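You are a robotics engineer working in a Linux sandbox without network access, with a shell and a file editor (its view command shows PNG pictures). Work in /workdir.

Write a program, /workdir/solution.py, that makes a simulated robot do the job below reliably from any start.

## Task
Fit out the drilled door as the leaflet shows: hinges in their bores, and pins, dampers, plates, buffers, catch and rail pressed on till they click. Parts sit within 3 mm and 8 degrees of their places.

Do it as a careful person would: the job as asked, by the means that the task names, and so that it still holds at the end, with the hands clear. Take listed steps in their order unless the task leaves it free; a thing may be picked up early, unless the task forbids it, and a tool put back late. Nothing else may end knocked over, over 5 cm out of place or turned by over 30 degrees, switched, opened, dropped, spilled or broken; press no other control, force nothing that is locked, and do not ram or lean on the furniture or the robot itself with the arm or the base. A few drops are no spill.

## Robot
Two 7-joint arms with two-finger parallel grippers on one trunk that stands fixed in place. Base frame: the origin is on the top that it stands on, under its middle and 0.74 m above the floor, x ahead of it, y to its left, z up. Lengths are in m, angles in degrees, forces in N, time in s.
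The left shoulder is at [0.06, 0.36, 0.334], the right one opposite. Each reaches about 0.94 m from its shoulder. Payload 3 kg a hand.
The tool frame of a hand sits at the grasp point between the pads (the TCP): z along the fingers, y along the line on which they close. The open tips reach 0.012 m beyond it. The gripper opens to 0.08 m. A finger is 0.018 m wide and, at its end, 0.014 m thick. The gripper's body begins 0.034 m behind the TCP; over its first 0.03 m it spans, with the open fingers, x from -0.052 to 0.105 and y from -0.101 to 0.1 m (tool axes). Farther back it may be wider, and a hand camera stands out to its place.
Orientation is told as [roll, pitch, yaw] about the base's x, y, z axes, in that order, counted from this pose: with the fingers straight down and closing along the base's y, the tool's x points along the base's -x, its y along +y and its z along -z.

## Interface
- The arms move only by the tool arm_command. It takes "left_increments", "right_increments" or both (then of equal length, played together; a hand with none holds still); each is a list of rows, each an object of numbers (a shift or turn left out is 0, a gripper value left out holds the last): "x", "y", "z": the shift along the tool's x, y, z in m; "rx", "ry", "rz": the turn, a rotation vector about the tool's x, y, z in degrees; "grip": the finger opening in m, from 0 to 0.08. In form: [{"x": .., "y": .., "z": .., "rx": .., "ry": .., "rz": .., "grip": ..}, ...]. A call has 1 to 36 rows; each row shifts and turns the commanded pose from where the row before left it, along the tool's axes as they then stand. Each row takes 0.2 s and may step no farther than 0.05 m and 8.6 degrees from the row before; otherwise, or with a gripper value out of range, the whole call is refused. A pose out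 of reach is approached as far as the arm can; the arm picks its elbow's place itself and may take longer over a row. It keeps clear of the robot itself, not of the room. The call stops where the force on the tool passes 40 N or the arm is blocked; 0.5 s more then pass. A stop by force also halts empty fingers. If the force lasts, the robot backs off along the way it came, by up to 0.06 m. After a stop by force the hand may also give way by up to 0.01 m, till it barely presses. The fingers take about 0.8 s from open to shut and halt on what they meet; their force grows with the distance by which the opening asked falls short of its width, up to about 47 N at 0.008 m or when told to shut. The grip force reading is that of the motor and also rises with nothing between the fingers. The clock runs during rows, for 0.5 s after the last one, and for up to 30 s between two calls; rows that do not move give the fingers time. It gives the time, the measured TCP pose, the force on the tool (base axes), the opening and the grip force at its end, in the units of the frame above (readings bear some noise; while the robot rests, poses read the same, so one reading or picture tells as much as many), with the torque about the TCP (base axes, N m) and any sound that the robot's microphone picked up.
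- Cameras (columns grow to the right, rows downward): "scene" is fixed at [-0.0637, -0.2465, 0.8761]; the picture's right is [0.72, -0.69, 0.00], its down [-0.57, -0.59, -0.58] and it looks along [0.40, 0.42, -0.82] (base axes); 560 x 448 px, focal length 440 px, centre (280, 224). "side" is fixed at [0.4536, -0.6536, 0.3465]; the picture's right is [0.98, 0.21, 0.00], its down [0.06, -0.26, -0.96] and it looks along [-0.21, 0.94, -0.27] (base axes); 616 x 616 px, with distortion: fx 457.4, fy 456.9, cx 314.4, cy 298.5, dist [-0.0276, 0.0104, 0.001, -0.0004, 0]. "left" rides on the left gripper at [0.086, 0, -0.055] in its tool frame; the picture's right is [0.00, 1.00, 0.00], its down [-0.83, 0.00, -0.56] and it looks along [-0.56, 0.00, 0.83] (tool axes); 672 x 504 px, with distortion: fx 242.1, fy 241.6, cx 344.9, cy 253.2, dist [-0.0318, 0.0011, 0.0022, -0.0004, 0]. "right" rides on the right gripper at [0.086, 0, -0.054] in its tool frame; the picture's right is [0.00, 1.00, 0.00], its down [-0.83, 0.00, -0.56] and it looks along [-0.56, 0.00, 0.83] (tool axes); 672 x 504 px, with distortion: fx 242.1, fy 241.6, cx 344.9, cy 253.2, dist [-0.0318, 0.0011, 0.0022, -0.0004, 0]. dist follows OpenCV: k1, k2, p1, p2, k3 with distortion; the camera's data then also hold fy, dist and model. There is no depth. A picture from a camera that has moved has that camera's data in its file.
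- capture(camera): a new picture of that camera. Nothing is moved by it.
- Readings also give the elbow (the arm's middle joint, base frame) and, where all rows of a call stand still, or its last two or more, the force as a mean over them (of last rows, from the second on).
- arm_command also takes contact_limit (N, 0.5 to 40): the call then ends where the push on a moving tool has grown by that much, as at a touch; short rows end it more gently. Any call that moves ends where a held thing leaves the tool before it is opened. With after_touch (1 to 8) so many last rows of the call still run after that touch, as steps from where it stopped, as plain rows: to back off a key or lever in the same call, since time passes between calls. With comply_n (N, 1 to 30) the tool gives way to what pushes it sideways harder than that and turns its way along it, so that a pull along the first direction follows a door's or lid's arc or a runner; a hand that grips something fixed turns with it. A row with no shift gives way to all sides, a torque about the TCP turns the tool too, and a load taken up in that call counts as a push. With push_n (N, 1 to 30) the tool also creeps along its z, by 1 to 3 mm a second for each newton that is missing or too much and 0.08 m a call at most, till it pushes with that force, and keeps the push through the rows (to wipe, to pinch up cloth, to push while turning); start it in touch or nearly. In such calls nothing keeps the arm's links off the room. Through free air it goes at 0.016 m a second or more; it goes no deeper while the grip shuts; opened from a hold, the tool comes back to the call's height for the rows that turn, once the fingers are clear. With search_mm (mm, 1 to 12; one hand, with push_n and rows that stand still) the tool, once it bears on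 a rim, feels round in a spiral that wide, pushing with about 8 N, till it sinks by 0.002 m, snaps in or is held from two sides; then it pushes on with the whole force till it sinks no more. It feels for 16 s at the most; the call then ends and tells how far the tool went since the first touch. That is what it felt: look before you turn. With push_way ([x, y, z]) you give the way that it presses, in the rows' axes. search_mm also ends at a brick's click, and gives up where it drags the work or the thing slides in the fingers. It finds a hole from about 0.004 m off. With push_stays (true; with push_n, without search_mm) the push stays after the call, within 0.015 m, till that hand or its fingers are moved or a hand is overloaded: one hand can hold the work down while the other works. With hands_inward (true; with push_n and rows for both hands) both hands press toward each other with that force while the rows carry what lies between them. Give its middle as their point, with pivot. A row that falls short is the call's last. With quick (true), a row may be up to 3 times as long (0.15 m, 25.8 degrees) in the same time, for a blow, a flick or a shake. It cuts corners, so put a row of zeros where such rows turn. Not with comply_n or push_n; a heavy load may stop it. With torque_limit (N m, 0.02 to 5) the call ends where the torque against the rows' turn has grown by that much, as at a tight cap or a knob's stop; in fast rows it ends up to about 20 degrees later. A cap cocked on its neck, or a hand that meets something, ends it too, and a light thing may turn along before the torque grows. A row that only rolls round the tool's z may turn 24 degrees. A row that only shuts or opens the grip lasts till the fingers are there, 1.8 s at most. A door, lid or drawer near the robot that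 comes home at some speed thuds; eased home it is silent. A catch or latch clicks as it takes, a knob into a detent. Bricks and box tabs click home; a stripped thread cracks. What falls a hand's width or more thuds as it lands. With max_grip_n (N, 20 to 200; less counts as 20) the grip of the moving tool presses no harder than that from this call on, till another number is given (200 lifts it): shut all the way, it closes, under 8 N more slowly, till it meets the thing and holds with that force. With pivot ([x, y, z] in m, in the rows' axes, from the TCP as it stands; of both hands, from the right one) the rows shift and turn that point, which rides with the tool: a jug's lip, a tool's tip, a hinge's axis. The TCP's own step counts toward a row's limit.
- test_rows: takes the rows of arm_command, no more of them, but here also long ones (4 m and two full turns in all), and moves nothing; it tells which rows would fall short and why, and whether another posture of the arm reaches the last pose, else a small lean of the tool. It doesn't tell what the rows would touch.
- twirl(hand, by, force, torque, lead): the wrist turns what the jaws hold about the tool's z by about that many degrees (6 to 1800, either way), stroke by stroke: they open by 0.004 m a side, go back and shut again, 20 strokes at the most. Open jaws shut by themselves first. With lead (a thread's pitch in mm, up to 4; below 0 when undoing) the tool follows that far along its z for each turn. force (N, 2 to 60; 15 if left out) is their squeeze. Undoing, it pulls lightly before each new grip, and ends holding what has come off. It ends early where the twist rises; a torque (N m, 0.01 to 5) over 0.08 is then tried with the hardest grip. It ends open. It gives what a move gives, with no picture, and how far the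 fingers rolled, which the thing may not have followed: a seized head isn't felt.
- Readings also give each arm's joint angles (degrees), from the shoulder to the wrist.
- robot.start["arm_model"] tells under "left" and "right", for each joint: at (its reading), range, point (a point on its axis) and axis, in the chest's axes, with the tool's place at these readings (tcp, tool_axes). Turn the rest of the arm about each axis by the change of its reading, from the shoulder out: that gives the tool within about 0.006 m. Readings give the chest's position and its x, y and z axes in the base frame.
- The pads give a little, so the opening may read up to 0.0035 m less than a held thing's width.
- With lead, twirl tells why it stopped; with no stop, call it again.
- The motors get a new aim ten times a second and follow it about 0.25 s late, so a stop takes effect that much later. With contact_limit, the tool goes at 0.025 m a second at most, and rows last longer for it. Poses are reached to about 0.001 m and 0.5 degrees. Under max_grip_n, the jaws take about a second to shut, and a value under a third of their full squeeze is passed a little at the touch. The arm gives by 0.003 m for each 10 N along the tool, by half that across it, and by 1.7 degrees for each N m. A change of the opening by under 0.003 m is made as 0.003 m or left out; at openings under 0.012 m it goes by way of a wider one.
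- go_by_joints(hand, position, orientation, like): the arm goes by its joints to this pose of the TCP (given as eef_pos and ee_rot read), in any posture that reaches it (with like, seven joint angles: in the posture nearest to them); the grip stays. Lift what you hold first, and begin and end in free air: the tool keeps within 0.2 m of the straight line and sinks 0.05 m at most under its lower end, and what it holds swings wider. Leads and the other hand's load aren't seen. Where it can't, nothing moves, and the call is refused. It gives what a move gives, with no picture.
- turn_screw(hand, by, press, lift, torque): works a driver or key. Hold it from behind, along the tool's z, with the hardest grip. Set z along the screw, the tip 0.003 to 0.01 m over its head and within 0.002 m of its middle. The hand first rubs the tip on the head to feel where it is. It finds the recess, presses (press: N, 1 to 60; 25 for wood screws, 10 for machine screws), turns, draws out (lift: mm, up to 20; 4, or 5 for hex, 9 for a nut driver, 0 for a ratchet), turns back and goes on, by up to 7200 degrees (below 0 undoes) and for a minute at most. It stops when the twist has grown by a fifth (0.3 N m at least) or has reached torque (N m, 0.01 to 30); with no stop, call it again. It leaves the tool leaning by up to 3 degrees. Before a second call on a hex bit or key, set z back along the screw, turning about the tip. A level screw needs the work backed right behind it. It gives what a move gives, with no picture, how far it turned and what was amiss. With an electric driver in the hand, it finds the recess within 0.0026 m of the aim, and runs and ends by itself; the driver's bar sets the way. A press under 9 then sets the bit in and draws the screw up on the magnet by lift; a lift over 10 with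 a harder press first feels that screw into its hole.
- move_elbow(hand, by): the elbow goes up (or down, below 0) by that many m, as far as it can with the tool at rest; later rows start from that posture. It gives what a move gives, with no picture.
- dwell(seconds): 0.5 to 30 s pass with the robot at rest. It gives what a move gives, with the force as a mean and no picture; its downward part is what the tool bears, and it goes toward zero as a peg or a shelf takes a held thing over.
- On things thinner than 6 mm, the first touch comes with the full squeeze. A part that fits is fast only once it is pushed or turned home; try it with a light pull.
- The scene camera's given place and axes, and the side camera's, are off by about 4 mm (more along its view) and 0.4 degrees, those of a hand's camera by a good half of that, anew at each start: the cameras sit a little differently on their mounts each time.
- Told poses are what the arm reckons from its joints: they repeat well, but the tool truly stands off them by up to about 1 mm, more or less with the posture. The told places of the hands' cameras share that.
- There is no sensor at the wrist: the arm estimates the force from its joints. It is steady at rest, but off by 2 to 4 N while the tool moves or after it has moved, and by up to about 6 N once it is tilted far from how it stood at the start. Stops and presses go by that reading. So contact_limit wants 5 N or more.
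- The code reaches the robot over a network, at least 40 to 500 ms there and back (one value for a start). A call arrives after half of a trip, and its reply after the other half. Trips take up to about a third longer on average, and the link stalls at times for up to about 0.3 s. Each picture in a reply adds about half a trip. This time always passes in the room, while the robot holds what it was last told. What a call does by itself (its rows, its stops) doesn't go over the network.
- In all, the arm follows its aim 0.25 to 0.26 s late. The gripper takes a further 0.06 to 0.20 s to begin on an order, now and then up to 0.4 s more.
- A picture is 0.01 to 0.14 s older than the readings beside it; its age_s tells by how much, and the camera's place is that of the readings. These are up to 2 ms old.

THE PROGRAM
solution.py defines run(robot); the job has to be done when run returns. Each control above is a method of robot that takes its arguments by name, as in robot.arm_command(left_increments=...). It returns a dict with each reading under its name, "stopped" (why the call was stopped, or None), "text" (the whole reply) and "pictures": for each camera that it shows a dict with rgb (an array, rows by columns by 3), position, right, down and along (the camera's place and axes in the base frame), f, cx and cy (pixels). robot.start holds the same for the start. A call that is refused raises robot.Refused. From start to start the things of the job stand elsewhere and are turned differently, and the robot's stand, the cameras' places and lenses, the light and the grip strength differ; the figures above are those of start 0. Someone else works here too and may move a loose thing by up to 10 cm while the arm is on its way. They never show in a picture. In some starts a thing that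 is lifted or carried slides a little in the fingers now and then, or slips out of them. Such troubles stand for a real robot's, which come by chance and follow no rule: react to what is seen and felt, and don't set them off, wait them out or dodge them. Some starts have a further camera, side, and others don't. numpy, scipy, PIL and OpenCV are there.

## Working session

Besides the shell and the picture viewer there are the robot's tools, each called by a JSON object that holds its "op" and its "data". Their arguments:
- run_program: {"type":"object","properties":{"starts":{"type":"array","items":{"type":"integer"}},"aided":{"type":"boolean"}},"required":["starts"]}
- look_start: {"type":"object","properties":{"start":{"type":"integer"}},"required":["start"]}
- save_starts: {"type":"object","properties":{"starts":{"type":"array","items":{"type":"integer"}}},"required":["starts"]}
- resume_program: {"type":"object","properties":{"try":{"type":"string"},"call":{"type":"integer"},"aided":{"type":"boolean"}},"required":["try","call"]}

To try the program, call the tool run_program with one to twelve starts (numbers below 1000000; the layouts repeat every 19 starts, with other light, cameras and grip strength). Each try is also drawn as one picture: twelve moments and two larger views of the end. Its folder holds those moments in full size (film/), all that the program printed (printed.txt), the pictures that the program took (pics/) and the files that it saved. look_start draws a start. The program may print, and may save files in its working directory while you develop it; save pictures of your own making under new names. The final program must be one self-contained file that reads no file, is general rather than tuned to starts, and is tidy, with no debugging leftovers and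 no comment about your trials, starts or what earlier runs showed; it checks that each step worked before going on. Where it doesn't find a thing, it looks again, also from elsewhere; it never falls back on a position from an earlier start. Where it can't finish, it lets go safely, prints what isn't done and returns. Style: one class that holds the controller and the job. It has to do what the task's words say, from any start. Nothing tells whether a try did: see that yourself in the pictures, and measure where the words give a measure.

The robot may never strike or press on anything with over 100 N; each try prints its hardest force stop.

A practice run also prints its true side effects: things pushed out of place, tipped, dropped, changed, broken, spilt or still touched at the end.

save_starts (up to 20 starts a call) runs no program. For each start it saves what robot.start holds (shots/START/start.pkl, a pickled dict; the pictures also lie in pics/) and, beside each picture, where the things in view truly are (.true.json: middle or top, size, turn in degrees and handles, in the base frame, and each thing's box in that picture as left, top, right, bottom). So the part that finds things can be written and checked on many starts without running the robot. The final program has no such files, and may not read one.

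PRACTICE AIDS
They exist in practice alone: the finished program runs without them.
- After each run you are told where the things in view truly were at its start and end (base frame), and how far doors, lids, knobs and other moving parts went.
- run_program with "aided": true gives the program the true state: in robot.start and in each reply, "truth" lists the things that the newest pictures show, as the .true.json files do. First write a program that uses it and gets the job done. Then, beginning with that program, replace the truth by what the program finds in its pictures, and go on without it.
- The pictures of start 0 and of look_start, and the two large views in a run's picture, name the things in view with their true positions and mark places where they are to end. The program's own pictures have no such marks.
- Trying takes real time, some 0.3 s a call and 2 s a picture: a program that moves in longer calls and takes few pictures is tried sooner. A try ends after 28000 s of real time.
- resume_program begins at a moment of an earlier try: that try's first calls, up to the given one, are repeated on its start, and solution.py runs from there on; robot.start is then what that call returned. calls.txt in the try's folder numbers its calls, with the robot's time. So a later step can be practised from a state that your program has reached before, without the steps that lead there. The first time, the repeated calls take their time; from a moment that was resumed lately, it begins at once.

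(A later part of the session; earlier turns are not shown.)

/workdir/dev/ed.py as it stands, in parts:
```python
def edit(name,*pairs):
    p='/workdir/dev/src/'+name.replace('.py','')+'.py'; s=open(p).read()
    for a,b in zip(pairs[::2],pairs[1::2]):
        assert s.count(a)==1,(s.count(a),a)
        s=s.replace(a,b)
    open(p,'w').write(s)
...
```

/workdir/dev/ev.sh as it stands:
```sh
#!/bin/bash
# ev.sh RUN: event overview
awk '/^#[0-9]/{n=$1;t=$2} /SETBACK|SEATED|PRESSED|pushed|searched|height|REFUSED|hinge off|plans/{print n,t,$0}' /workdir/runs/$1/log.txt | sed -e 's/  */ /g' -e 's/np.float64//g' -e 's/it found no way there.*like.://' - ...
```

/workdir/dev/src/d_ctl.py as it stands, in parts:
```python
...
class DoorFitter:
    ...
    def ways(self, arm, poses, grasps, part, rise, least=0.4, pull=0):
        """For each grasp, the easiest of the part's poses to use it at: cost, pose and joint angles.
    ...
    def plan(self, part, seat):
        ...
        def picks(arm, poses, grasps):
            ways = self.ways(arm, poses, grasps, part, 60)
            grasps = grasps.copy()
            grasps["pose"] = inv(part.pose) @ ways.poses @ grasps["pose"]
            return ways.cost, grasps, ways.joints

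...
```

```bash
cd /workdir/dev; W=170 ./ev.sh 031_start87 | sed -n 1,60p; W=150 ./ev.sh 031_start82 | sed -n 1,50p
```

```text
 plan hinge; height -0.23 of 12; pushed -0.23 [0.1 0.1] 0;#112 t238 SEATED hinge True
 plan hinge; height 0.29 of 12; pushed 0.29 [0.5 0.3] 0;#156 t315 SEATED hinge True
 plan pin; height 5.77 of 12.3; pushed 0.36 [-0.5 1.2] 1;#191 t367 SEATED pin True
 plan pin; height 10.06 of 12.3; pushed 7.2 [1.5 2.1] 0;#228 t434 SEATED pin False
#241 t452 PRESSED pin 7.37 0 False
#252 t473 SETBACK the pin does not click
#269 t504 PRESSED pin 0.76 1 False
 plan pin; plan pin; height 8.33 of 12.3; pushed 0.37 [ 0.6 -0.6] 1;#352 t644 SEATED pin True
 plan pin; height 7.58 of 12.3; pushed 1.52 [1.5 0.6] 1;#410 t736 SEATED pin True
 plan damper; height 2.23 of 48; pushed 0.35 [-0. 0.4] 1;#463 t819 SEATED damper True
 plan damper;#491 t868 #- go_by_joints REFUSED [-66.558, -13.116, 36.429, 159.65, 120.255, 10.471, -145.0]}
#491 t868 #- go_by_joints REFUSED [-87.705, -31.704, 44.407, 160.886, 114.835, 21.355, -139.0]}
#491 t868 #- go_by_joints REFUSED [-54.183, 1.815, 29.284, 157.551, 111.37, -10.038, -129.0]}
#491 t868 SETBACK no free way for the left arm
#492 t869 #- go_by_joints REFUSED [-43.675, 3.045, 19.677, 156.673, 110.595, -8.177, -126.267]}
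#492 t869 #- go_by_joints REFUSED [-73.796, -17.345, 33.923, 156.515, 125.716, 5.013, -118.267]}
#493 t871 #- go_by_joints REFUSED [-10.714, -1.449, 15.358, 161.315, 56.197, 3.59, -109.633]}
#493 t871 SETBACK no free way for the left arm
#494 t873 #- go_by_joints REFUSED [-4.864, -5.996, -7.148, 154.602, 103.705, -3.013, -125.867]}
#494 t873 #- go_by_joints REFUSED [-16.248, -5.822, -0.786, 153.601, 116.254, 20.0, -145.975]}
#494 t873 #- go_by_joints REFUSED [-25.398, -9.791, 9.543, 154.392, 109.566, -3.676, -149.867]}
#494 t873 SETBACK no free way for the left arm
#495 t875 #- go_by_joints REFUSED [-28.199, -16.96, 19.342, 157.685, 107.409, -2.096, -135.133]}
 plan damper;#526 t925 SETBACK the hands cannot meet
#541 t948 #- go_by_joints REFUSED [95.292, -70.556, -57.994, 169.177, -88.054, 117.892, 71.0]}
#564 t984 SETBACK the damper has slipped away
 plan damper;#590 t1036 SETBACK the hands cannot meet
#590 t1036 SETBACK the hands cannot meet
 height 30.85 of 48; pushed 0.21 [0. 0.4] 1;#633 t1096 SEATED damper True
 plan plate; height 11.35 of 26; pushed -0.36 [ 0.4 -1.2] 1;#664 t1142 SEATED plate True
 plan plate; height 3.2 of 26; pushed 1.69 [ 1.7 -0.7] 1;#705 t1206 SEATED plate True
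 plan buffer; plan buffer; height 0.94 of 9.1; pushed -0.75 [-1.1 -0.2] 1;#797 t1356 SEATED buffer True
 plan buffer; plan buffer; height 1.65 of 9.1; pushed -0.75 [-0.3 -0.3] 1;#881 t1491 SEATED buffer True
 plan catch;#908 t1534 #- go_by_joints REFUSED [-26.857, 12.732, 84.732, 156.78, 149.271, -25.293, -109.0]}
 height 1.72 of 12; pushed 0.33 [-0.4 0.1] 1;#920 t1550 SEATED catch True
 plan rail; height 10.35 of 11; height hop [0. 2.3 0. ] 10.16; height hop [-0. -2.3 0. ] 0.35; pushed -1.35 [-0.9 -0.8] 1;#967 t1622 SEATED rail True
 plan hinge; height -0.3 of 12; pushed -0.3 [0.5 0.1] 0;#102 t240 SEATED hinge True
 plan hinge; height 0.67 of 12; pushed 0.67 [0.4 0.8] 0;#154 t331 SEATED hinge True
 plan pin;#172 t371 SETBACK the pin has been moved
 plan pin; plan pin; height 7.39 of 12.3; pushed 3.98 [0.3 3.3] 0;#257 t528 SEATED pin False
#268 t548 PRESSED pin 5.13 0 False
#279 t570 SETBACK the pin does not click
#296 t607 PRESSED pin 4.7 0 False
#306 t626 SETBACK the pin does not click
#322 t660 PRESSED pin 0.99 1 False
 plan pin; height 8.12 of 12.3; pushed 0.75 [0.3 0.3] 1;#354 t718 SEATED pin True
 plan pin;#372 t753 SETBACK the fingers do not close on the pin
#381 t768 SETBACK the pin is not where it was
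 plan pin;#407 t832 SETBACK the fingers do not close on the pin
 plan pin;#439 t898 SETBACK the fingers do not close on the pin
 plan pin;#458 t932 SETBACK the fingers do not close on the pin
 plan pin;#470 t976 SETBACK the pin has been moved
 plan pin;#490 t1011 SETBACK the fingers do not close on the pin
 plan pin;#518 t1065 SETBACK the fingers do not close on the pin
 plan pin; plan pin;#565 t1193 SETBACK the fingers do not close on the pin
 plan pin;#591 t1242 SETBACK the pin has slipped away
 plan pin; height 6.12 of 12.3; pushed 0.51 [-0.1 0.6] 1;#657 t1367 SEATED pin True
#695 t1455 SETBACK no pin within reach
 plan pin; plan pin; height 9.66 of 12.3; pushed 0.72 [-0. -1.4] 1;#775 t1616 SEATED pin True
 plan damper;#787 t1639 #- go_by_joints REFUSED [44.107, -71.265, -87.29, 165.415, -82.519, 72.568, -7.0]}
 height 1.93 of 48; pushed 0.83 [0.3 0.3] 1;#812 t1687 SEATED damper True
 plan damper; height 47.23 of 48; searched 0.9 [0. 1.5]; pushed -0.52 [0.4 1.4] 1;#847 t1750 SEATED damper True
 plan plate; height 1.4 of 26; pushed -0.13 [1.6 0.3] 1;#886 t1824 SEATED plate True
 plan plate;#918 t1886 SETBACK the plate has slipped away
 plan plate; height 0.5 of 26; pushed 0.09 [1.9 0.6] 0;#993 t2028 SEATED plate False
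#1006 t2050 PRESSED plate 0.99 0 False
#1012 t2061 SETBACK the plate does not click
 plan plate; height 1.78 of 26; pushed -0.12 [2.3 1. ] 1;#1066 t2168 SEATED plate True
 plan buffer; plan buffer; height 1.27 of 9.1; pushed -0.44 [0.5 0.2] 1;#1156 t2334 SEATED buffer True
 plan buffer; plan buffer;#1204 t2421 SETBACK the fingers do not close on the buffer
 plan buffer; height 1.58 of 9.1; pushed 0.1 [-0. -0.5] 1;#1256 t2510 SEATED buffer True
 plan catch; height 1.25 of 12; pushed -0.45 [-0.8 1.1] 1;#1288 t2568 SEATED catch True
 plan rail; height 0.57 of 11; pushed -0.72 [-0.3 -0.8] 1;#1323 t2640 SEATED rail True
```

```bash
cd /workdir/dev; python3 - <<'E'
from ed import *
edit('d_ctl', "ways = self.ways(arm, poses, grasps, part, 60)\n", "ways = self.ways(arm, poses, grasps, part, 60, least=0.4 + 0.4 * part.tries)\n")
E
grep -n "least=0.4 + " src/d_ctl.py; sed -n 1,30p src/a_geo.py; cp -r src src_032; cp launcher.py ../solution.py
```

```text
651:            ways = self.ways(arm, poses, grasps, part, 60, least=0.4 + 0.4 * part.tries)
"""Fits out a drilled cabinet door with two arms, guided by the hand cameras.

Lengths are in mm, angles in degrees, forces in N; poses are 4 x 4 matrices in the base frame.
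A solid is a box or cylinder: its pose, with the half sizes and a "round" flag in the last row.
"""
import heapq
from itertools import product
from types import SimpleNamespace as Record

import cv2
import numpy as np
from scipy.spatial.transform import Rotation

X, Y, Z = np.eye(3)


class Setback(Exception):
    """A step did not go as planned and has to be tried afresh."""


# ---------------------------------------------------------------- geometry

def shift(vector):
    vector = np.asarray(vector, float)
    pose = np.tile(np.eye(4), vector.shape[:-1] + (1, 1))
    pose[..., :3, 3] = vector
    return pose


def turn(axis, angle=1.0):
```

{"op": "run_program", "data": {"starts": [68,82,87,92,93,94,95,96,99,100,101,102], "aided": true}}

```text
start 68: the program ran to its end; ended at 2027 s after 1089 calls; force stops 1, the hardest at 42 N; side effects: none; picture: runs/032_start68/film.png
truly, at the start (base frame, m): cup hinge middle [0.39, 0.564, 0.044], turned -12.0 degrees; cup hinge middle [0.325, 0.445, 0.044], turned -90.0 degrees; hinge damper middle [0.325, 0.598, 0.011], turned 173.0 degrees; cross plate middle [0.222, 0.482, 0.021], turned 107.0 degrees; hinge damper middle [0.127, 0.534, 0.011], turned -100.0 degrees; cross plate middle [0.229, 0.573, 0.021], turned 50.0 degrees; locking pin middle [0.195, -0.045, 0.024], turned -90.0 degrees; locking pin middle [0.164, -0.088, 0.015], turned 64.0 degrees; locking pin middle [0.287, -0.045, 0.024], turned -90.0 degrees; locking pin middle [0.271, -0.088, 0.015], turned 65.0 degrees; door buffer middle [0.271, -0.165, 0.016], turned 172.0 degrees; door buffer middle [0.449, -0.075, 0.016], turned 85.0 degrees; catch button middle [0.156, -0.178, 0.02], turned -30.0 degrees; glove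 rail middle [0.31, -0.12, 0.04], turned 0.0 degrees; door leaflet middle [0.565, 0.195, 0.133], turned -90.0 degrees; green kit board middle [0.31, 0.195, 0.013], turned -90.0 degrees
truly, at the end (base frame, m): cup hinge middle [0.377, 0.09, 0.05], turned -89.0 degrees; cup hinge middle [0.376, 0.3, 0.05], turned -89.0 degrees; hinge damper middle [0.379, 0.09, 0.048], turned -89.0 degrees; cross plate middle [0.387, 0.3, 0.071], turned -90.0 degrees; hinge damper middle [0.379, 0.3, 0.048], turned -88.0 degrees; cross plate middle [0.388, 0.09, 0.071], turned -90.0 degrees; locking pin middle [0.37, 0.324, 0.028], turned -61.0 degrees; locking pin middle [0.371, 0.066, 0.028], turned 49.0 degrees; locking pin middle [0.37, 0.114, 0.028], turned -43.0 degrees; locking pin middle [0.37, 0.276, 0.028], turned 17.0 degrees; door buffer middle [0.199, 0.039, 0.028], turned 165.0 degrees; door buffer middle [0.198, 0.349, 0.028], turned 141.0 degrees; catch button middle [0.201, 0.194, 0.026], turned -136.0 degrees; glove rail middle [0.264, 0.194, 0.042], turned -90.0 degrees; chopstick middle [0.176, -0.57, 0.002], turned -90.0 degrees; chopstick middle [0.16, -0.57, 0.002], turned -90.0 degrees
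Trying again: the hinge does not go in
Trying again: the pin has slipped away
Trying again: no place to look from
Trying again: the pin does not click
Trying again: the damper has slipped away
Trying again: no place to look from
Trying again: the buffer has slipped away
The door is fitted out.

start 82: the program ran to its end; ended at 1830 s after 921 calls; force stops 1, the hardest at 40 N; side effects: none; picture: runs/032_start82/film.png
truly, at the start (base frame, m): cup hinge middle [0.405, 0.538, 0.016], turned -14.0 degrees; cup hinge middle [0.325, 0.345, 0.044], turned -90.0 degrees; hinge damper middle [0.513, 0.381, 0.011], turned 145.0 degrees; cross plate middle [0.236, 0.34, 0.021], turned -90.0 degrees; hinge damper middle [0.27, 0.403, 0.02], turned 114.0 degrees; cross plate middle [0.226, 0.488, 0.017], turned -75.0 degrees; locking pin middle [0.328, -0.173, 0.015], turned 74.0 degrees; locking pin middle [0.176, -0.188, 0.015], turned -169.0 degrees; locking pin middle [0.287, -0.145, 0.024], turned -90.0 degrees; locking pin middle [0.238, -0.186, 0.015], turned 52.0 degrees; door buffer middle [0.525, -0.14, 0.007], turned 159.0 degrees; door buffer middle [0.431, 0.03, 0.016], turned 43.0 degrees; catch button middle [0.188, -0.253, 0.02], turned 134.0 degrees; glove rail middle [0.31, -0.22, 0.04], turned 0.0 degrees; door leaflet middle [0.587, 0.126, 0.133], turned -90.0 degrees; drilled door middle [0.29, 0.095, 0.018], turned -90.0 degrees
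truly, at the end (base frame, m): cup hinge middle [0.38, -0.01, 0.05], turned -91.0 degrees; cup hinge middle [0.38, 0.199, 0.05], turned -90.0 degrees; hinge damper middle [0.382, -0.01, 0.048], turned -91.0 degrees; cross plate middle [0.391, 0.199, 0.071], turned -88.0 degrees; hinge damper middle [0.382, 0.199, 0.048], turned -90.0 degrees; cross plate middle [0.39, -0.01, 0.071], turned -90.0 degrees; locking pin middle [0.373, -0.034, 0.028], turned 79.0 degrees; locking pin middle [0.373, 0.224, 0.028], turned -91.0 degrees; locking pin middle [0.373, 0.014, 0.028], turned -164.0 degrees; locking pin middle [0.373, 0.176, 0.029], turned 127.0 degrees; door buffer middle [0.201, 0.25, 0.028], turned 97.0 degrees; door buffer middle [0.201, -0.06, 0.028], turned -98.0 degrees; catch button middle [0.203, 0.095, 0.026], turned -2.0 degrees; glove rail middle [0.266, 0.095, 0.042], turned -90.0 degrees; chopstick middle [0.176, -0.67, 0.002], turned -90.0 degrees; chopstick middle [0.16, -0.67, 0.002], turned -90.0 degrees
Trying again: no free way for the left arm
Trying again: the buffer has slipped away
Trying again: no free way for the right arm
The door is fitted out.

start 87: the program ran to its end; ended at 1483 s after 880 calls; force stops 1, the hardest at 40 N; side effects: none; picture: runs/032_start87/film.png
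truly, at the start (base frame, m): cup hinge middle [0.39, 0.564, 0.044], turned -12.0 degrees; cup hinge middle [0.325, 0.445, 0.044], turned -90.0 degrees; hinge damper middle [0.325, 0.598, 0.011], turned 173.0 degrees; cross plate middle [0.222, 0.482, 0.021], turned 107.0 degrees; hinge damper middle [0.127, 0.534, 0.011], turned -100.0 degrees; cross plate middle [0.229, 0.573, 0.021], turned 50.0 degrees; locking pin middle [0.195, -0.045, 0.024], turned -90.0 degrees; locking pin middle [0.164, -0.088, 0.015], turned 64.0 degrees; locking pin middle [0.287, -0.045, 0.024], turned -90.0 degrees; locking pin middle [0.271, -0.088, 0.015], turned 65.0 degrees; door buffer middle [0.271, -0.165, 0.016], turned 172.0 degrees; door buffer middle [0.449, -0.075, 0.016], turned 85.0 degrees; catch button middle [0.156, -0.178, 0.02], turned -30.0 degrees; glove rail middle [0.31, -0.12, 0.04], turned 0.0 degrees; door leaflet middle [0.565, 0.195, 0.133], turned -90.0 degrees; green kit board middle [0.31, 0.195, 0.013], turned -90.0 degrees
truly, at the end (base frame, m): cup hinge middle [0.378, 0.091, 0.05], turned -90.0 degrees; cup hinge middle [0.379, 0.301, 0.05], turned -89.0 degrees; hinge damper middle [0.381, 0.091, 0.048], turned -91.0 degrees; cross plate middle [0.389, 0.091, 0.071], turned -91.0 degrees; hinge damper middle [0.381, 0.301, 0.048], turned -90.0 degrees; cross plate middle [0.39, 0.301, 0.071], turned -89.0 degrees; locking pin middle [0.372, 0.325, 0.028], turned -61.0 degrees; locking pin middle [0.372, 0.277, 0.028], turned 55.0 degrees; locking pin middle [0.372, 0.067, 0.028], turned -30.0 degrees; locking pin middle [0.372, 0.115, 0.028], turned -86.0 degrees; door buffer middle [0.2, 0.041, 0.028], turned 97.0 degrees; door buffer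 middle [0.201, 0.351, 0.028], turned -176.0 degrees; catch button middle [0.203, 0.196, 0.026], turned -136.0 degrees; glove rail middle [0.266, 0.196, 0.042], turned -90.0 degrees; chopstick middle [0.176, -0.57, 0.002], turned -90.0 degrees; chopstick middle [0.16, -0.57, 0.002], turned -90.0 degrees
Trying again: the hinge has slipped away
Trying again: the damper is not seen between the fingers
Trying again: no place to look from
The door is fitted out.

start 92: the program ran to its end; ended at 1424 s after 817 calls; force stops 1, the hardest at 42 N; side effects: none; picture: runs/032_start92/film.png
truly, at the start (base frame, m): cup hinge middle [0.528, 0.485, 0.016], turned -74.0 degrees; cup hinge middle [0.325, 0.345, 0.044], turned -90.0 degrees; hinge damper middle [0.402, 0.337, 0.02], turned -108.0 degrees; cross plate middle [0.236, 0.34, 0.021], turned -90.0 degrees; hinge damper middle [0.203, 0.464, 0.02], turned -97.0 degrees; cross plate middle [0.264, 0.449, 0.021], turned 127.0 degrees; locking pin middle [0.195, -0.145, 0.024], turned -90.0 degrees; locking pin middle [0.332, -0.118, 0.015], turned 6.0 degrees; locking pin middle [0.287, -0.145, 0.024], turned -90.0 degrees; locking pin middle [0.196, -0.184, 0.015], turned 36.0 degrees; door buffer middle [0.21, -0.311, 0.007], turned -51.0 degrees; door buffer middle [0.338, -0.28, 0.016], turned 127.0 degrees; catch button middle [0.127, -0.249, 0.011], turned 18.0 degrees; glove rail middle [0.31, -0.22, 0.04], turned 0.0 degrees; door leaflet middle [0.577, 0.106, 0.133], turned -92.0 degrees; green kit board middle [0.31, 0.095, 0.013], turned -90.0 degrees
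truly, at the end (base frame, m): cup hinge middle [0.38, -0.014, 0.05], turned -90.0 degrees; cup hinge middle [0.38, 0.197, 0.05], turned -89.0 degrees; hinge damper middle [0.382, 0.196, 0.048], turned -88.0 degrees; cross plate middle [0.391, 0.197, 0.071], turned -89.0 degrees; hinge damper middle [0.382, -0.013, 0.048], turned -91.0 degrees; cross plate middle [0.391, -0.013, 0.071], turned -90.0 degrees; locking pin middle [0.372, -0.038, 0.029], turned -166.0 degrees; locking pin middle [0.373, 0.172, 0.028], turned 122.0 degrees; locking pin middle [0.372, 0.01, 0.028], turned -151.0 degrees; locking pin middle [0.373, 0.22, 0.029], turned -101.0 degrees; door buffer middle [0.21, -0.311, 0.007], turned -51.0 degrees; door buffer middle [0.241, 0.102, 0.034], turned -84.0 degrees; catch button middle [0.127, -0.249, 0.011], turned 18.0 degrees; glove rail middle [0.31, -0.22, 0.04], turned 0.0 degrees; chopstick middle [0.176, -0.67, 0.002], turned -90.0 degrees; chopstick middle [0.16, -0.67, 0.002], turned -90.0 degrees
Trying again: no place to look from
Trying again: the pin has slipped away
Trying again: the pin does not click
Trying again: the plate has been moved
Trying again: the plate is not where it was
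Trying again: the buffer has slipped away
Trying again: the buffer has been moved
Trying again: the buffer has slid in the fingers
Trying again: the buffer cannot be fitted as it is held
Trying again: the hands cannot meet
Trying again: the hands cannot meet
Trying again: the buffer cannot be fitted as it is held
Trying again: the hands cannot meet
Trying again: the hands cannot meet
Trying again: the hands cannot meet
Trying again: the buffer cannot be fitted as it is held
Trying again: the hands cannot meet
Trying again: the hands cannot meet
Trying again: the hands cannot meet
Trying again: the buffer cannot be fitted as it is held
Trying again: the hands cannot meet
Trying again: the hands cannot meet
Trying again: the hands cannot meet
Trying again: the buffer cannot be fitted as it is held
Trying again: the hands cannot meet
Trying again: the hands cannot meet
Trying again: the hands cannot meet
Trying again: the buffer cannot be fitted as it is held
Trying again: the hands cannot meet
Trying again: the hands cannot meet
Trying again: the hands cannot meet
Trying again: the buffer cannot be fitted as it is held
Trying again: the hands cannot meet
Trying again: the hands cannot meet
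Trying again: the hands cannot meet
Trying again: the buffer cannot be fitted as it is held
Stopped: the buffer cannot be brought home
Not fitted: buffer, buffer, catch, rail

start 93: the program ran to its end; ended at 1904 s after 1082 calls; force stops 2, the hardest at 43 N; side effects: none; picture: runs/032_start93/film.png
truly, at the start (base frame, m): cup hinge middle [0.52, 0.372, 0.035], turned -180.0 degrees; cup hinge middle [0.347, 0.378, 0.044], turned 91.0 degrees; hinge damper middle [0.298, 0.519, 0.011], turned -164.0 degrees; cross plate middle [0.236, 0.34, 0.021], turned -90.0 degrees; hinge damper middle [0.219, 0.501, 0.011], turned -151.0 degrees; cross plate middle [0.147, 0.486, 0.01], turned 32.0 degrees; locking pin middle [0.345, -0.109, 0.015], turned 117.0 degrees; locking pin middle [0.206, -0.178, 0.015], turned 38.0 degrees; locking pin middle [0.242, -0.18, 0.015], turned 105.0 degrees; locking pin middle [0.131, -0.189, 0.006], turned 32.0 degrees; door buffer middle [0.346, -0.314, 0.007], turned 165.0 degrees; door buffer middle [0.297, -0.318, 0.007], turned 31.0 degrees; catch button middle [0.231, -0.291, 0.011], turned -132.0 degrees; glove rail middle [0.31, -0.22, 0.04], turned 0.0 degrees; door leaflet middle [0.565, 0.095, 0.133], turned -90.0 degrees; drilled door middle [0.29, 0.095, 0.018], turned -90.0 degrees
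truly, at the end (base frame, m): cup hinge middle [0.379, -0.008, 0.05], turned -90.0 degrees; cup hinge middle [0.379, 0.201, 0.05], turned -90.0 degrees; hinge damper middle [0.381, 0.201, 0.048], turned -90.0 degrees; cross plate middle [0.389, 0.201, 0.071], turned -91.0 degrees; hinge damper middle [0.382, -0.008, 0.048], turned -90.0 degrees; cross plate middle [0.39, -0.008, 0.071], turned -90.0 degrees; locking pin middle [0.372, -0.033, 0.028], turned 36.0 degrees; locking pin middle [0.372, 0.177, 0.028], turned 60.0 degrees; locking pin middle [0.372, 0.015, 0.028], turned -92.0 degrees; locking pin middle [0.372, 0.225, 0.028], turned -9.0 degrees; door buffer middle [0.201, 0.251, 0.028], turned 138.0 degrees; door buffer middle [0.302, -0.32, 0.007], turned -58.0 degrees; catch button middle [0.231, -0.291, 0.011], turned -132.0 degrees; glove rail middle [0.31, -0.22, 0.04], turned 0.0 degrees; chopstick middle [0.176, -0.67, 0.002], turned -90.0 degrees; chopstick middle [0.16, -0.67, 0.002], turned -90.0 degrees
Trying again: the pin does not click
Trying again: the plate does not click
Trying again: the hand does not get where it should
Trying again: no free way for the right arm
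Trying again: no free way for the right arm
Trying again: no free way for the right arm
Trying again: no free way for the right arm
Trying again: the hands cannot meet
Trying again: the hands cannot meet
Trying again: the hands cannot meet
Trying again: the hands cannot meet
Trying again: the buffer cannot be fitted as it is held
Trying again: the hands cannot meet
Trying again: the hands cannot meet
Trying again: the hands cannot meet
Trying again: the buffer cannot be fitted as it is held
Trying again: the hands cannot meet
Trying again: the hands cannot meet
Trying again: the hands cannot meet
Trying again: the buffer cannot be fitted as it is held
Trying again: the hands cannot meet
Trying again: the hands cannot meet
Trying again: the hands cannot meet
Trying again: the buffer cannot be fitted as it is held
Trying again: the hands cannot meet
Trying again: the hands cannot meet
Trying again: the hands cannot meet
Trying again: the buffer cannot be fitted as it is held
Trying again: the hands cannot meet
Trying again: the hands cannot meet
Trying again: the hands cannot meet
Trying again: the buffer cannot be fitted as it is held
Stopped: the buffer cannot be brought home
Not fitted: buffer, catch, rail

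start 94: the program ran to its end; ended at 1561 s after 941 calls; force stops 1, the hardest at 42 N; side effects: none; picture: runs/032_start94/film.png
truly, at the start (base frame, m): cup hinge middle [0.511, 0.43, 0.035], turned 27.0 degrees; cup hinge middle [0.336, 0.374, 0.044], turned 82.0 degrees; hinge damper middle [0.311, 0.487, 0.016], turned -170.0 degrees; cross plate middle [0.236, 0.34, 0.021], turned -90.0 degrees; hinge damper middle [0.349, 0.537, 0.011], turned 80.0 degrees; cross plate middle [0.209, 0.432, 0.021], turned -52.0 degrees; locking pin middle [0.187, -0.175, 0.015], turned -164.0 degrees; locking pin middle [0.226, -0.182, 0.015], turned 164.0 degrees; locking pin middle [0.259, -0.191, 0.015], turned -140.0 degrees; locking pin middle [0.336, -0.17, 0.015], turned 118.0 degrees; door buffer middle [0.281, -0.286, 0.016], turned -31.0 degrees; door buffer middle [0.329, -0.296, 0.007], turned -86.0 degrees; catch button middle [0.429, -0.239, 0.02], turned -27.0 degrees; glove rail middle [0.31, -0.22, 0.04], turned 0.0 degrees; door leaflet middle [0.577, 0.104, 0.133], turned -89.0 degrees; drilled door middle [0.29, 0.095, 0.018], turned -90.0 degrees
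truly, at the end (base frame, m): cup hinge middle [0.378, -0.008, 0.05], turned -89.0 degrees; cup hinge middle [0.379, 0.202, 0.05], turned -90.0 degrees; hinge damper middle [0.381, -0.008, 0.048], turned -89.0 degrees; cross plate middle [0.389, -0.008, 0.071], turned -91.0 degrees; hinge damper middle [0.381, 0.202, 0.048], turned -90.0 degrees; cross plate middle [0.39, 0.202, 0.071], turned -90.0 degrees; locking pin middle [0.372, 0.178, 0.028], turned 39.0 degrees; locking pin middle [0.372, 0.016, 0.028], turned -103.0 degrees; locking pin middle [0.372, -0.032, 0.028], turned -155.0 degrees; door buffer middle [0.201, -0.058, 0.028], turned 60.0 degrees; door buffer middle [0.2, 0.252, 0.028], turned 137.0 degrees; catch button middle [0.202, 0.097, 0.026], turned -42.0 degrees; glove rail middle [0.265, 0.097, 0.042], turned -90.0 degrees; chopstick middle [0.176, -0.67, 0.002], turned -90.0 degrees; chopstick middle [0.16, -0.67, 0.002], turned -90.0 degrees; spoon middle [0.12, -0.669, 0.003], turned -90.0 degrees
truly, parts that move: brown pizza box right front ear turns from 90 (shut) to 0 (open) degrees: -0 at the start, -0 to -0 on the way, -0 at the end; brown pizza box right side turns from 90 (shut) to 0 (open) degrees: 0 at the start, 0 to 0 on the way, 0 at the end
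Trying again: the pin does not click
Trying again: the pin has been moved
Trying again: the pin is not where it was
The door is fitted out.

start 95: the program ran to its end; ended at 1486 s after 907 calls; force stops 0; side effects: none; picture: runs/032_start95/film.png
truly, at the start (base frame, m): cup hinge middle [0.205, 0.635, 0.016], turned 27.0 degrees; cup hinge middle [0.325, 0.445, 0.044], turned -90.0 degrees; hinge damper middle [0.451, 0.583, 0.018], turned -39.0 degrees; cross plate middle [0.236, 0.44, 0.021], turned -90.0 degrees; hinge damper middle [0.433, 0.322, 0.02], turned 163.0 degrees; cross plate middle [0.13, 0.549, 0.01], turned 106.0 degrees; locking pin middle [0.34, -0.014, 0.015], turned 76.0 degrees; locking pin middle [0.287, -0.045, 0.024], turned -90.0 degrees; locking pin middle [0.295, -0.093, 0.015], turned 136.0 degrees; door buffer middle [0.307, -0.149, 0.016], turned 79.0 degrees; door buffer middle [0.492, -0.085, 0.007], turned -121.0 degrees; catch button middle [0.271, -0.171, 0.02], turned -100.0 degrees; glove rail middle [0.31, -0.12, 0.04], turned 0.0 degrees; door leaflet middle [0.565, 0.195, 0.133], turned -90.0 degrees; drilled door middle [0.29, 0.195, 0.018], turned -90.0 degrees; green kit board middle [0.31, 0.195, 0.013], turned -90.0 degrees
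truly, at the end (base frame, m): cup hinge middle [0.379, 0.09, 0.05], turned -90.0 degrees; cup hinge middle [0.379, 0.3, 0.05], turned -89.0 degrees; hinge damper middle [0.382, 0.3, 0.048], turned -89.0 degrees; cross plate middle [0.39, 0.3, 0.071], turned -89.0 degrees; hinge damper middle [0.381, 0.09, 0.048], turned -90.0 degrees; cross plate middle [0.39, 0.09, 0.071], turned -90.0 degrees; locking pin middle [0.372, 0.276, 0.028], turned 62.0 degrees; locking pin middle [0.372, 0.324, 0.028], turned -90.0 degrees; locking pin middle [0.372, 0.066, 0.028], turned -29.0 degrees; locking pin middle [0.372, 0.114, 0.028], turned -125.0 degrees; door buffer middle [0.201, 0.04, 0.028], turned 110.0 degrees; door buffer middle [0.201, 0.35, 0.028], turned 67.0 degrees; catch button middle [0.203, 0.195, 0.026], turned -145.0 degrees; glove rail middle [0.266, 0.195, 0.042], turned -90.0 degrees; chopstick middle [0.176, -0.57, 0.002], turned -90.0 degrees; chopstick middle [0.16, -0.57, 0.002], turned -90.0 degrees
Trying again: no place to look from
Trying again: no free way for the left arm
Trying again: no place to look from
The door is fitted out.

start 96: the program ran to its end; ended at 1680 s after 954 calls; force stops 1, the hardest at 40 N; side effects: none; picture: runs/032_start96/film.png
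truly, at the start (base frame, m): cup hinge middle [0.406, 0.508, 0.044], turned 116.0 degrees; cup hinge middle [0.325, 0.445, 0.044], turned -90.0 degrees; hinge damper middle [0.309, 0.544, 0.02], turned 105.0 degrees; cross plate middle [0.236, 0.44, 0.021], turned -90.0 degrees; hinge damper middle [0.378, 0.643, 0.011], turned 23.0 degrees; cross plate middle [0.115, 0.614, 0.012], turned 144.0 degrees; locking pin middle [0.195, -0.045, 0.024], turned -90.0 degrees; locking pin middle [0.204, -0.079, 0.015], turned 32.0 degrees; locking pin middle [0.262, -0.087, 0.015], turned 22.0 degrees; locking pin middle [0.321, -0.009, 0.015], turned 60.0 degrees; door buffer middle [0.438, 0.003, 0.016], turned 154.0 degrees; door buffer middle [0.256, -0.156, 0.016], turned 67.0 degrees; catch button middle [0.101, -0.179, 0.009], turned 95.0 degrees; glove rail middle [0.31, -0.12, 0.04], turned 0.0 degrees; door leaflet middle [0.579, 0.187, 0.133], turned -92.0 degrees; green kit board middle [0.31, 0.195, 0.013], turned -90.0 degrees
truly, at the end (base frame, m): cup hinge middle [0.378, 0.299, 0.05], turned -90.0 degrees; cup hinge middle [0.379, 0.089, 0.05], turned -90.0 degrees; hinge damper middle [0.382, 0.089, 0.048], turned -90.0 degrees; cross plate middle [0.39, 0.089, 0.071], turned -89.0 degrees; hinge damper middle [0.381, 0.299, 0.048], turned -90.0 degrees; cross plate middle [0.389, 0.299, 0.071], turned -90.0 degrees; locking pin middle [0.372, 0.114, 0.028], turned 62.0 degrees; locking pin middle [0.372, 0.276, 0.028], turned 103.0 degrees; locking pin middle [0.372, 0.324, 0.029], turned -89.0 degrees; locking pin middle [0.372, 0.066, 0.028], turned 76.0 degrees; door buffer middle [0.2, 0.349, 0.028], turned -126.0 degrees; door buffer middle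 [0.201, 0.039, 0.028], turned 65.0 degrees; catch button middle [0.203, 0.194, 0.026], turned 149.0 degrees; glove rail middle [0.266, 0.194, 0.042], turned -90.0 degrees; chopstick middle [0.176, -0.57, 0.002], turned -90.0 degrees; chopstick middle [0.16, -0.57, 0.002], turned -90.0 degrees
Trying again: the fingers do not close on the pin
Trying again: the damper has been moved
Trying again: the damper is not where it was
Trying again: no free way for the left arm
Trying again: no place to look from
The door is fitted out.

start 99: the program ran to its end; ended at 1663 s after 913 calls; force stops 0; side effects: none; picture: runs/032_start99/film.png
truly, at the start (base frame, m): cup hinge middle [0.43, 0.299, 0.044], turned -81.0 degrees; cup hinge middle [0.325, 0.295, 0.044], turned -90.0 degrees; hinge damper middle [0.44, 0.404, 0.02], turned -15.0 degrees; cross plate middle [0.25, 0.319, 0.021], turned -18.0 degrees; hinge damper middle [0.362, 0.48, 0.011], turned -127.0 degrees; cross plate middle [0.319, 0.426, 0.021], turned 159.0 degrees; locking pin middle [0.136, -0.248, 0.006], turned 93.0 degrees; locking pin middle [0.241, -0.195, 0.024], turned -90.0 degrees; locking pin middle [0.258, -0.229, 0.015], turned -118.0 degrees; locking pin middle [0.32, -0.242, 0.015], turned 14.0 degrees; door buffer middle [0.383, -0.299, 0.016], turned -136.0 degrees; door buffer middle [0.273, -0.319, 0.016], turned -29.0 degrees; catch button middle [0.218, -0.314, 0.02], turned 174.0 degrees; glove rail middle [0.31, -0.27, 0.04], turned 0.0 degrees; door leaflet middle [0.583, 0.071, 0.133], turned -91.0 degrees; drilled door middle [0.29, 0.045, 0.018], turned -90.0 degrees
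truly, at the end (base frame, m): cup hinge middle [0.379, 0.149, 0.05], turned -91.0 degrees; cup hinge middle [0.377, -0.06, 0.05], turned -90.0 degrees; hinge damper middle [0.38, -0.06, 0.048], turned -89.0 degrees; cross plate middle [0.389, 0.149, 0.071], turned -91.0 degrees; hinge damper middle [0.381, 0.149, 0.048], turned -90.0 degrees; cross plate middle [0.388, -0.06, 0.071], turned -90.0 degrees; locking pin middle [0.372, 0.174, 0.028], turned 95.0 degrees; locking pin middle [0.372, 0.126, 0.028], turned 60.0 degrees; locking pin middle [0.372, -0.036, 0.028], turned -86.0 degrees; locking pin middle [0.371, -0.084, 0.028], turned 54.0 degrees; door buffer middle [0.201, 0.2, 0.028], turned 101.0 degrees; door buffer middle [0.2, -0.11, 0.028], turned 34.0 degrees; catch button middle [0.202, 0.045, 0.026], turned 82.0 degrees; glove rail middle [0.265, 0.045, 0.042], turned -90.0 degrees; chopstick middle [0.176, -0.72, 0.002], turned -90.0 degrees; chopstick middle [0.16, -0.72, 0.002], turned -90.0 degrees
Trying again: no place to look from
Trying again: no free way for the left arm
Trying again: no free way for the right arm
The door is fitted out.

start 100: the program ran to its end; ended at 1763 s after 906 calls; force stops 0; side effects: none; picture: runs/032_start100/film.png
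truly, at the start (base frame, m): cup hinge middle [0.211, 0.521, 0.044], turned -74.0 degrees; cup hinge middle [0.327, 0.482, 0.044], turned 89.0 degrees; hinge damper middle [0.574, 0.454, 0.011], turned -99.0 degrees; cross plate middle [0.236, 0.44, 0.021], turned -90.0 degrees; hinge damper middle [0.274, 0.641, 0.011], turned 169.0 degrees; cross plate middle [0.447, 0.569, 0.021], turned -76.0 degrees; locking pin middle [0.342, -0.074, 0.015], turned 124.0 degrees; locking pin middle [0.326, -0.02, 0.015], turned 26.0 degrees; locking pin middle [0.184, -0.072, 0.015], turned 98.0 degrees; locking pin middle [0.141, -0.101, 0.006], turned -141.0 degrees; door buffer middle [0.385, -0.173, 0.016], turned 165.0 degrees; door buffer middle [0.437, -0.148, 0.016], turned 84.0 degrees; catch button middle [0.326, -0.2, 0.011], turned 151.0 degrees; glove rail middle [0.31, -0.12, 0.04], turned 0.0 degrees; door leaflet middle [0.576, 0.205, 0.133], turned -92.0 degrees; drilled door middle [0.29, 0.195, 0.018], turned -90.0 degrees
truly, at the end (base frame, m): cup hinge middle [0.38, 0.3, 0.05], turned -90.0 degrees; cup hinge middle [0.38, 0.09, 0.05], turned -90.0 degrees; hinge damper middle [0.382, 0.09, 0.048], turned -90.0 degrees; cross plate middle [0.391, 0.3, 0.071], turned -91.0 degrees; hinge damper middle [0.383, 0.3, 0.048], turned -89.0 degrees; cross plate middle [0.39, 0.09, 0.071], turned -90.0 degrees; locking pin middle [0.373, 0.113, 0.028], turned -76.0 degrees; locking pin middle [0.373, 0.065, 0.028], turned -38.0 degrees; locking pin middle [0.373, 0.275, 0.028], turned 95.0 degrees; door buffer middle [0.202, 0.039, 0.028], turned 141.0 degrees; door buffer middle [0.202, 0.349, 0.028], turned 121.0 degrees; catch button middle [0.204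, 0.194, 0.026], turned -44.0 degrees; glove rail middle [0.267, 0.194, 0.042], turned -90.0 degrees; chopstick middle [0.176, -0.57, 0.002], turned -90.0 degrees; chopstick middle [0.16, -0.57, 0.002], turned -90.0 degrees; spoon middle [0.12, -0.569, 0.003], turned -90.0 degrees
Trying again: the hinge has slipped away
Trying again: the pin has slipped away
Trying again: the pin has slipped away
Trying again: no free way for the right arm
Trying again: no plate within reach
The door is fitted out.

start 101: the program ran to its end; ended at 2011 s after 1005 calls; force stops 0; side effects: none; picture: runs/032_start101/film.png
truly, at the start (base frame, m): cup hinge middle [0.405, 0.538, 0.016], turned -14.0 degrees; cup hinge middle [0.325, 0.345, 0.044], turned -90.0 degrees; hinge damper middle [0.513, 0.381, 0.011], turned 145.0 degrees; cross plate middle [0.236, 0.34, 0.021], turned -90.0 degrees; hinge damper middle [0.27, 0.403, 0.02], turned 114.0 degrees; cross plate middle [0.226, 0.488, 0.017], turned -75.0 degrees; locking pin middle [0.328, -0.173, 0.015], turned 74.0 degrees; locking pin middle [0.176, -0.188, 0.015], turned -169.0 degrees; locking pin middle [0.287, -0.145, 0.024], turned -90.0 degrees; locking pin middle [0.238, -0.186, 0.015], turned 52.0 degrees; door buffer middle [0.525, -0.14, 0.007], turned 159.0 degrees; door buffer middle [0.431, 0.03, 0.016], turned 43.0 degrees; catch button middle [0.188, -0.253, 0.02], turned 134.0 degrees; glove rail middle [0.31, -0.22, 0.04], turned 0.0 degrees; door leaflet middle [0.587, 0.126, 0.133], turned -90.0 degrees; drilled door middle [0.29, 0.095, 0.018], turned -90.0 degrees
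truly, at the end (base frame, m): cup hinge middle [0.38, -0.011, 0.05], turned -89.0 degrees; cup hinge middle [0.379, 0.199, 0.05], turned -90.0 degrees; hinge damper middle [0.382, 0.199, 0.048], turned -90.0 degrees; cross plate middle [0.39, -0.011, 0.071], turned -88.0 degrees; hinge damper middle [0.382, -0.011, 0.048], turned -89.0 degrees; cross plate middle [0.39, 0.199, 0.071], turned -89.0 degrees; locking pin middle [0.373, -0.035, 0.028], turned 35.0 degrees; locking pin middle [0.372, 0.223, 0.028], turned -76.0 degrees; locking pin middle [0.373, 0.013, 0.028], turned -14.0 degrees; locking pin middle [0.372, 0.175, 0.029], turned 90.0 degrees; door buffer middle [0.201, 0.248, 0.028], turned 94.0 degrees; door buffer middle [0.201, -0.062, 0.028], turned -26.0 degrees; catch button middle [0.203, 0.093, 0.026], turned -1.0 degrees; glove rail middle [0.266, 0.094, 0.042], turned -90.0 degrees; chopstick middle [0.176, -0.67, 0.002], turned -90.0 degrees; chopstick middle [0.16, -0.67, 0.002], turned -90.0 degrees
Trying again: no place to look from
Trying again: the damper has been moved
Trying again: the damper is not where it was
Trying again: the plate is not where it was
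Trying again: the rail does not go in
The door is fitted out.

start 102: the program ran to its end; ended at 1436 s after 851 calls; force stops 0; side effects: none; picture: runs/032_start102/film.png
truly, at the start (base frame, m): cup hinge middle [0.404, 0.327, 0.044], turned 18.0 degrees; cup hinge middle [0.325, 0.295, 0.044], turned -90.0 degrees; hinge damper middle [0.243, 0.498, 0.011], turned -132.0 degrees; cross plate middle [0.236, 0.29, 0.021], turned -90.0 degrees; hinge damper middle [0.462, 0.422, 0.02], turned -67.0 degrees; cross plate middle [0.278, 0.361, 0.021], turned -23.0 degrees; locking pin middle [0.195, -0.195, 0.024], turned -90.0 degrees; locking pin middle [0.223, -0.236, 0.015], turned 18.0 degrees; locking pin middle [0.258, -0.243, 0.015], turned 80.0 degrees; locking pin middle [0.352, -0.169, 0.015], turned -7.0 degrees; door buffer middle [0.35, -0.313, 0.016], turned 38.0 degrees; door buffer middle [0.487, -0.211, 0.007], turned -129.0 degrees; catch button middle [0.398, -0.312, 0.02], turned -179.0 degrees; glove rail middle [0.31, -0.27, 0.04], turned 0.0 degrees; door leaflet middle [0.576, 0.057, 0.133], turned -89.0 degrees; drilled door middle [0.29, 0.045, 0.018], turned -90.0 degrees
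truly, at the end (base frame, m): cup hinge middle [0.379, 0.149, 0.05], turned -90.0 degrees; cup hinge middle [0.378, -0.06, 0.05], turned -90.0 degrees; hinge damper middle [0.381, 0.149, 0.048], turned -89.0 degrees; cross plate middle [0.39, 0.149, 0.071], turned -90.0 degrees; hinge damper middle [0.381, -0.06, 0.048], turned -90.0 degrees; cross plate middle [0.389, -0.06, 0.071], turned -90.0 degrees; locking pin middle [0.372, -0.036, 0.028], turned 121.0 degrees; locking pin middle [0.372, -0.084, 0.028], turned 85.0 degrees; locking pin middle [0.372, 0.126, 0.028], turned 87.0 degrees; door buffer middle [0.2, -0.11, 0.028], turned 39.0 degrees; door buffer middle [0.201, 0.2, 0.028], turned -115.0 degrees; catch button middle [0.203, 0.045, 0.026], turned -104.0 degrees; glove rail middle [0.266, 0.045, 0.042], turned -90.0 degrees; chopstick middle [0.176, -0.72, 0.002], turned -90.0 degrees; chopstick middle [0.16, -0.72, 0.002], turned -90.0 degrees
The door is fitted out.
```

```bash
cd /workdir/dev; W=130 ./ev.sh 032_start92 | sed -n 14,32p;  W=130 ./ev.sh 032_start93 | sed -n 14,32p
```

```text
 plan damper; height 45.72 of 48; searched 2.52 [-0.1 -3.8]; pushed 1.93 [ 0.9 -3.8] 0;#517 t915 SEATED damper False
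#527 t932 PRESSED damper -0.33 1 False
#538 t951 #- go_by_joints REFUSED [42.025, -62.416, -83.663, 164.853, -69.149, 80.364, 29.0]}
 plan damper; height 0.32 of 48; pushed -1.12 [ 0.2 -0.5] 1;#573 t1015 SEATED damper True
 plan plate;#594 t1054 SETBACK the plate has been moved
#606 t1074 SETBACK the plate is not where it was
 plan plate; height 1.76 of 26; pushed 0.21 [ 2.3 -0.8] 1;#644 t1139 SEATED plate True
 plan plate; height 26.45 of 26; searched 17.87 [-4. 1.]; pushed 17.72 [-4. 0.9] 0;#688 t1219 SEATED plate False
#705 t1247 PRESSED plate 0.75 1 False
 plan buffer;#734 t1299 SETBACK the buffer has slipped away
 plan buffer;#753 t1342 SETBACK the buffer has been moved
 plan buffer;#785 t1385 SETBACK the buffer has slid in the fingers
#785 t1385 SETBACK the buffer cannot be fitted as it is held
#785 t1385 SETBACK the hands cannot meet
#785 t1385 SETBACK the hands cannot meet
#785 t1385 SETBACK the buffer cannot be fitted as it is held
#785 t1385 SETBACK the hands cannot meet
#785 t1385 SETBACK the hands cannot meet
#785 t1385 SETBACK the hands cannot meet
 plan plate;#737 t1307 #- go_by_joints REFUSED [-46.561, -1.696, 58.469, 155.903, 114.378, 13.982, -91.959]}
#737 t1307 #- go_by_joints REFUSED [-77.853, -0.24, 76.283, 155.525, 122.824, 5.621, -69.018]}
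 plan plate; height 0.08 of 26; pushed -0.51 [ 1.4 -0.5] 0;#804 t1424 SEATED plate False
#816 t1442 PRESSED plate 0.13 0 False
#822 t1453 SETBACK the plate does not click
 plan plate; height 1.33 of 26; pushed -0.97 [2.1 1.5] 1;#875 t1550 SEATED plate True
 plan buffer; plan buffer; height 8.61 of 9.1; pushed 0.71 [ 0.7 -1.1] 1;#963 t1711 SEATED buffer True
 plan buffer;#994 t1763 SETBACK the hand does not get where it should
 plan buffer;#1023 t1815 SETBACK no free way for the right arm
#1026 t1822 SETBACK no free way for the right arm
#1027 t1824 #- go_by_joints REFUSED [-63.897, -3.634, 44.986, 167.721, -111.224, -12.071, -2.15]}
#1029 t1829 SETBACK no free way for the right arm
#1030 t1831 #- go_by_joints REFUSED [-57.893, -4.576, 38.207, 167.254, -113.076, -14.253, -71.15]}
#1032 t1836 SETBACK no free way for the right arm
#1032 t1836 SETBACK the hands cannot meet
#1032 t1836 SETBACK the hands cannot meet
#1032 t1836 SETBACK the hands cannot meet
#1032 t1836 SETBACK the hands cannot meet
#1032 t1836 SETBACK the buffer cannot be fitted as it is held
```

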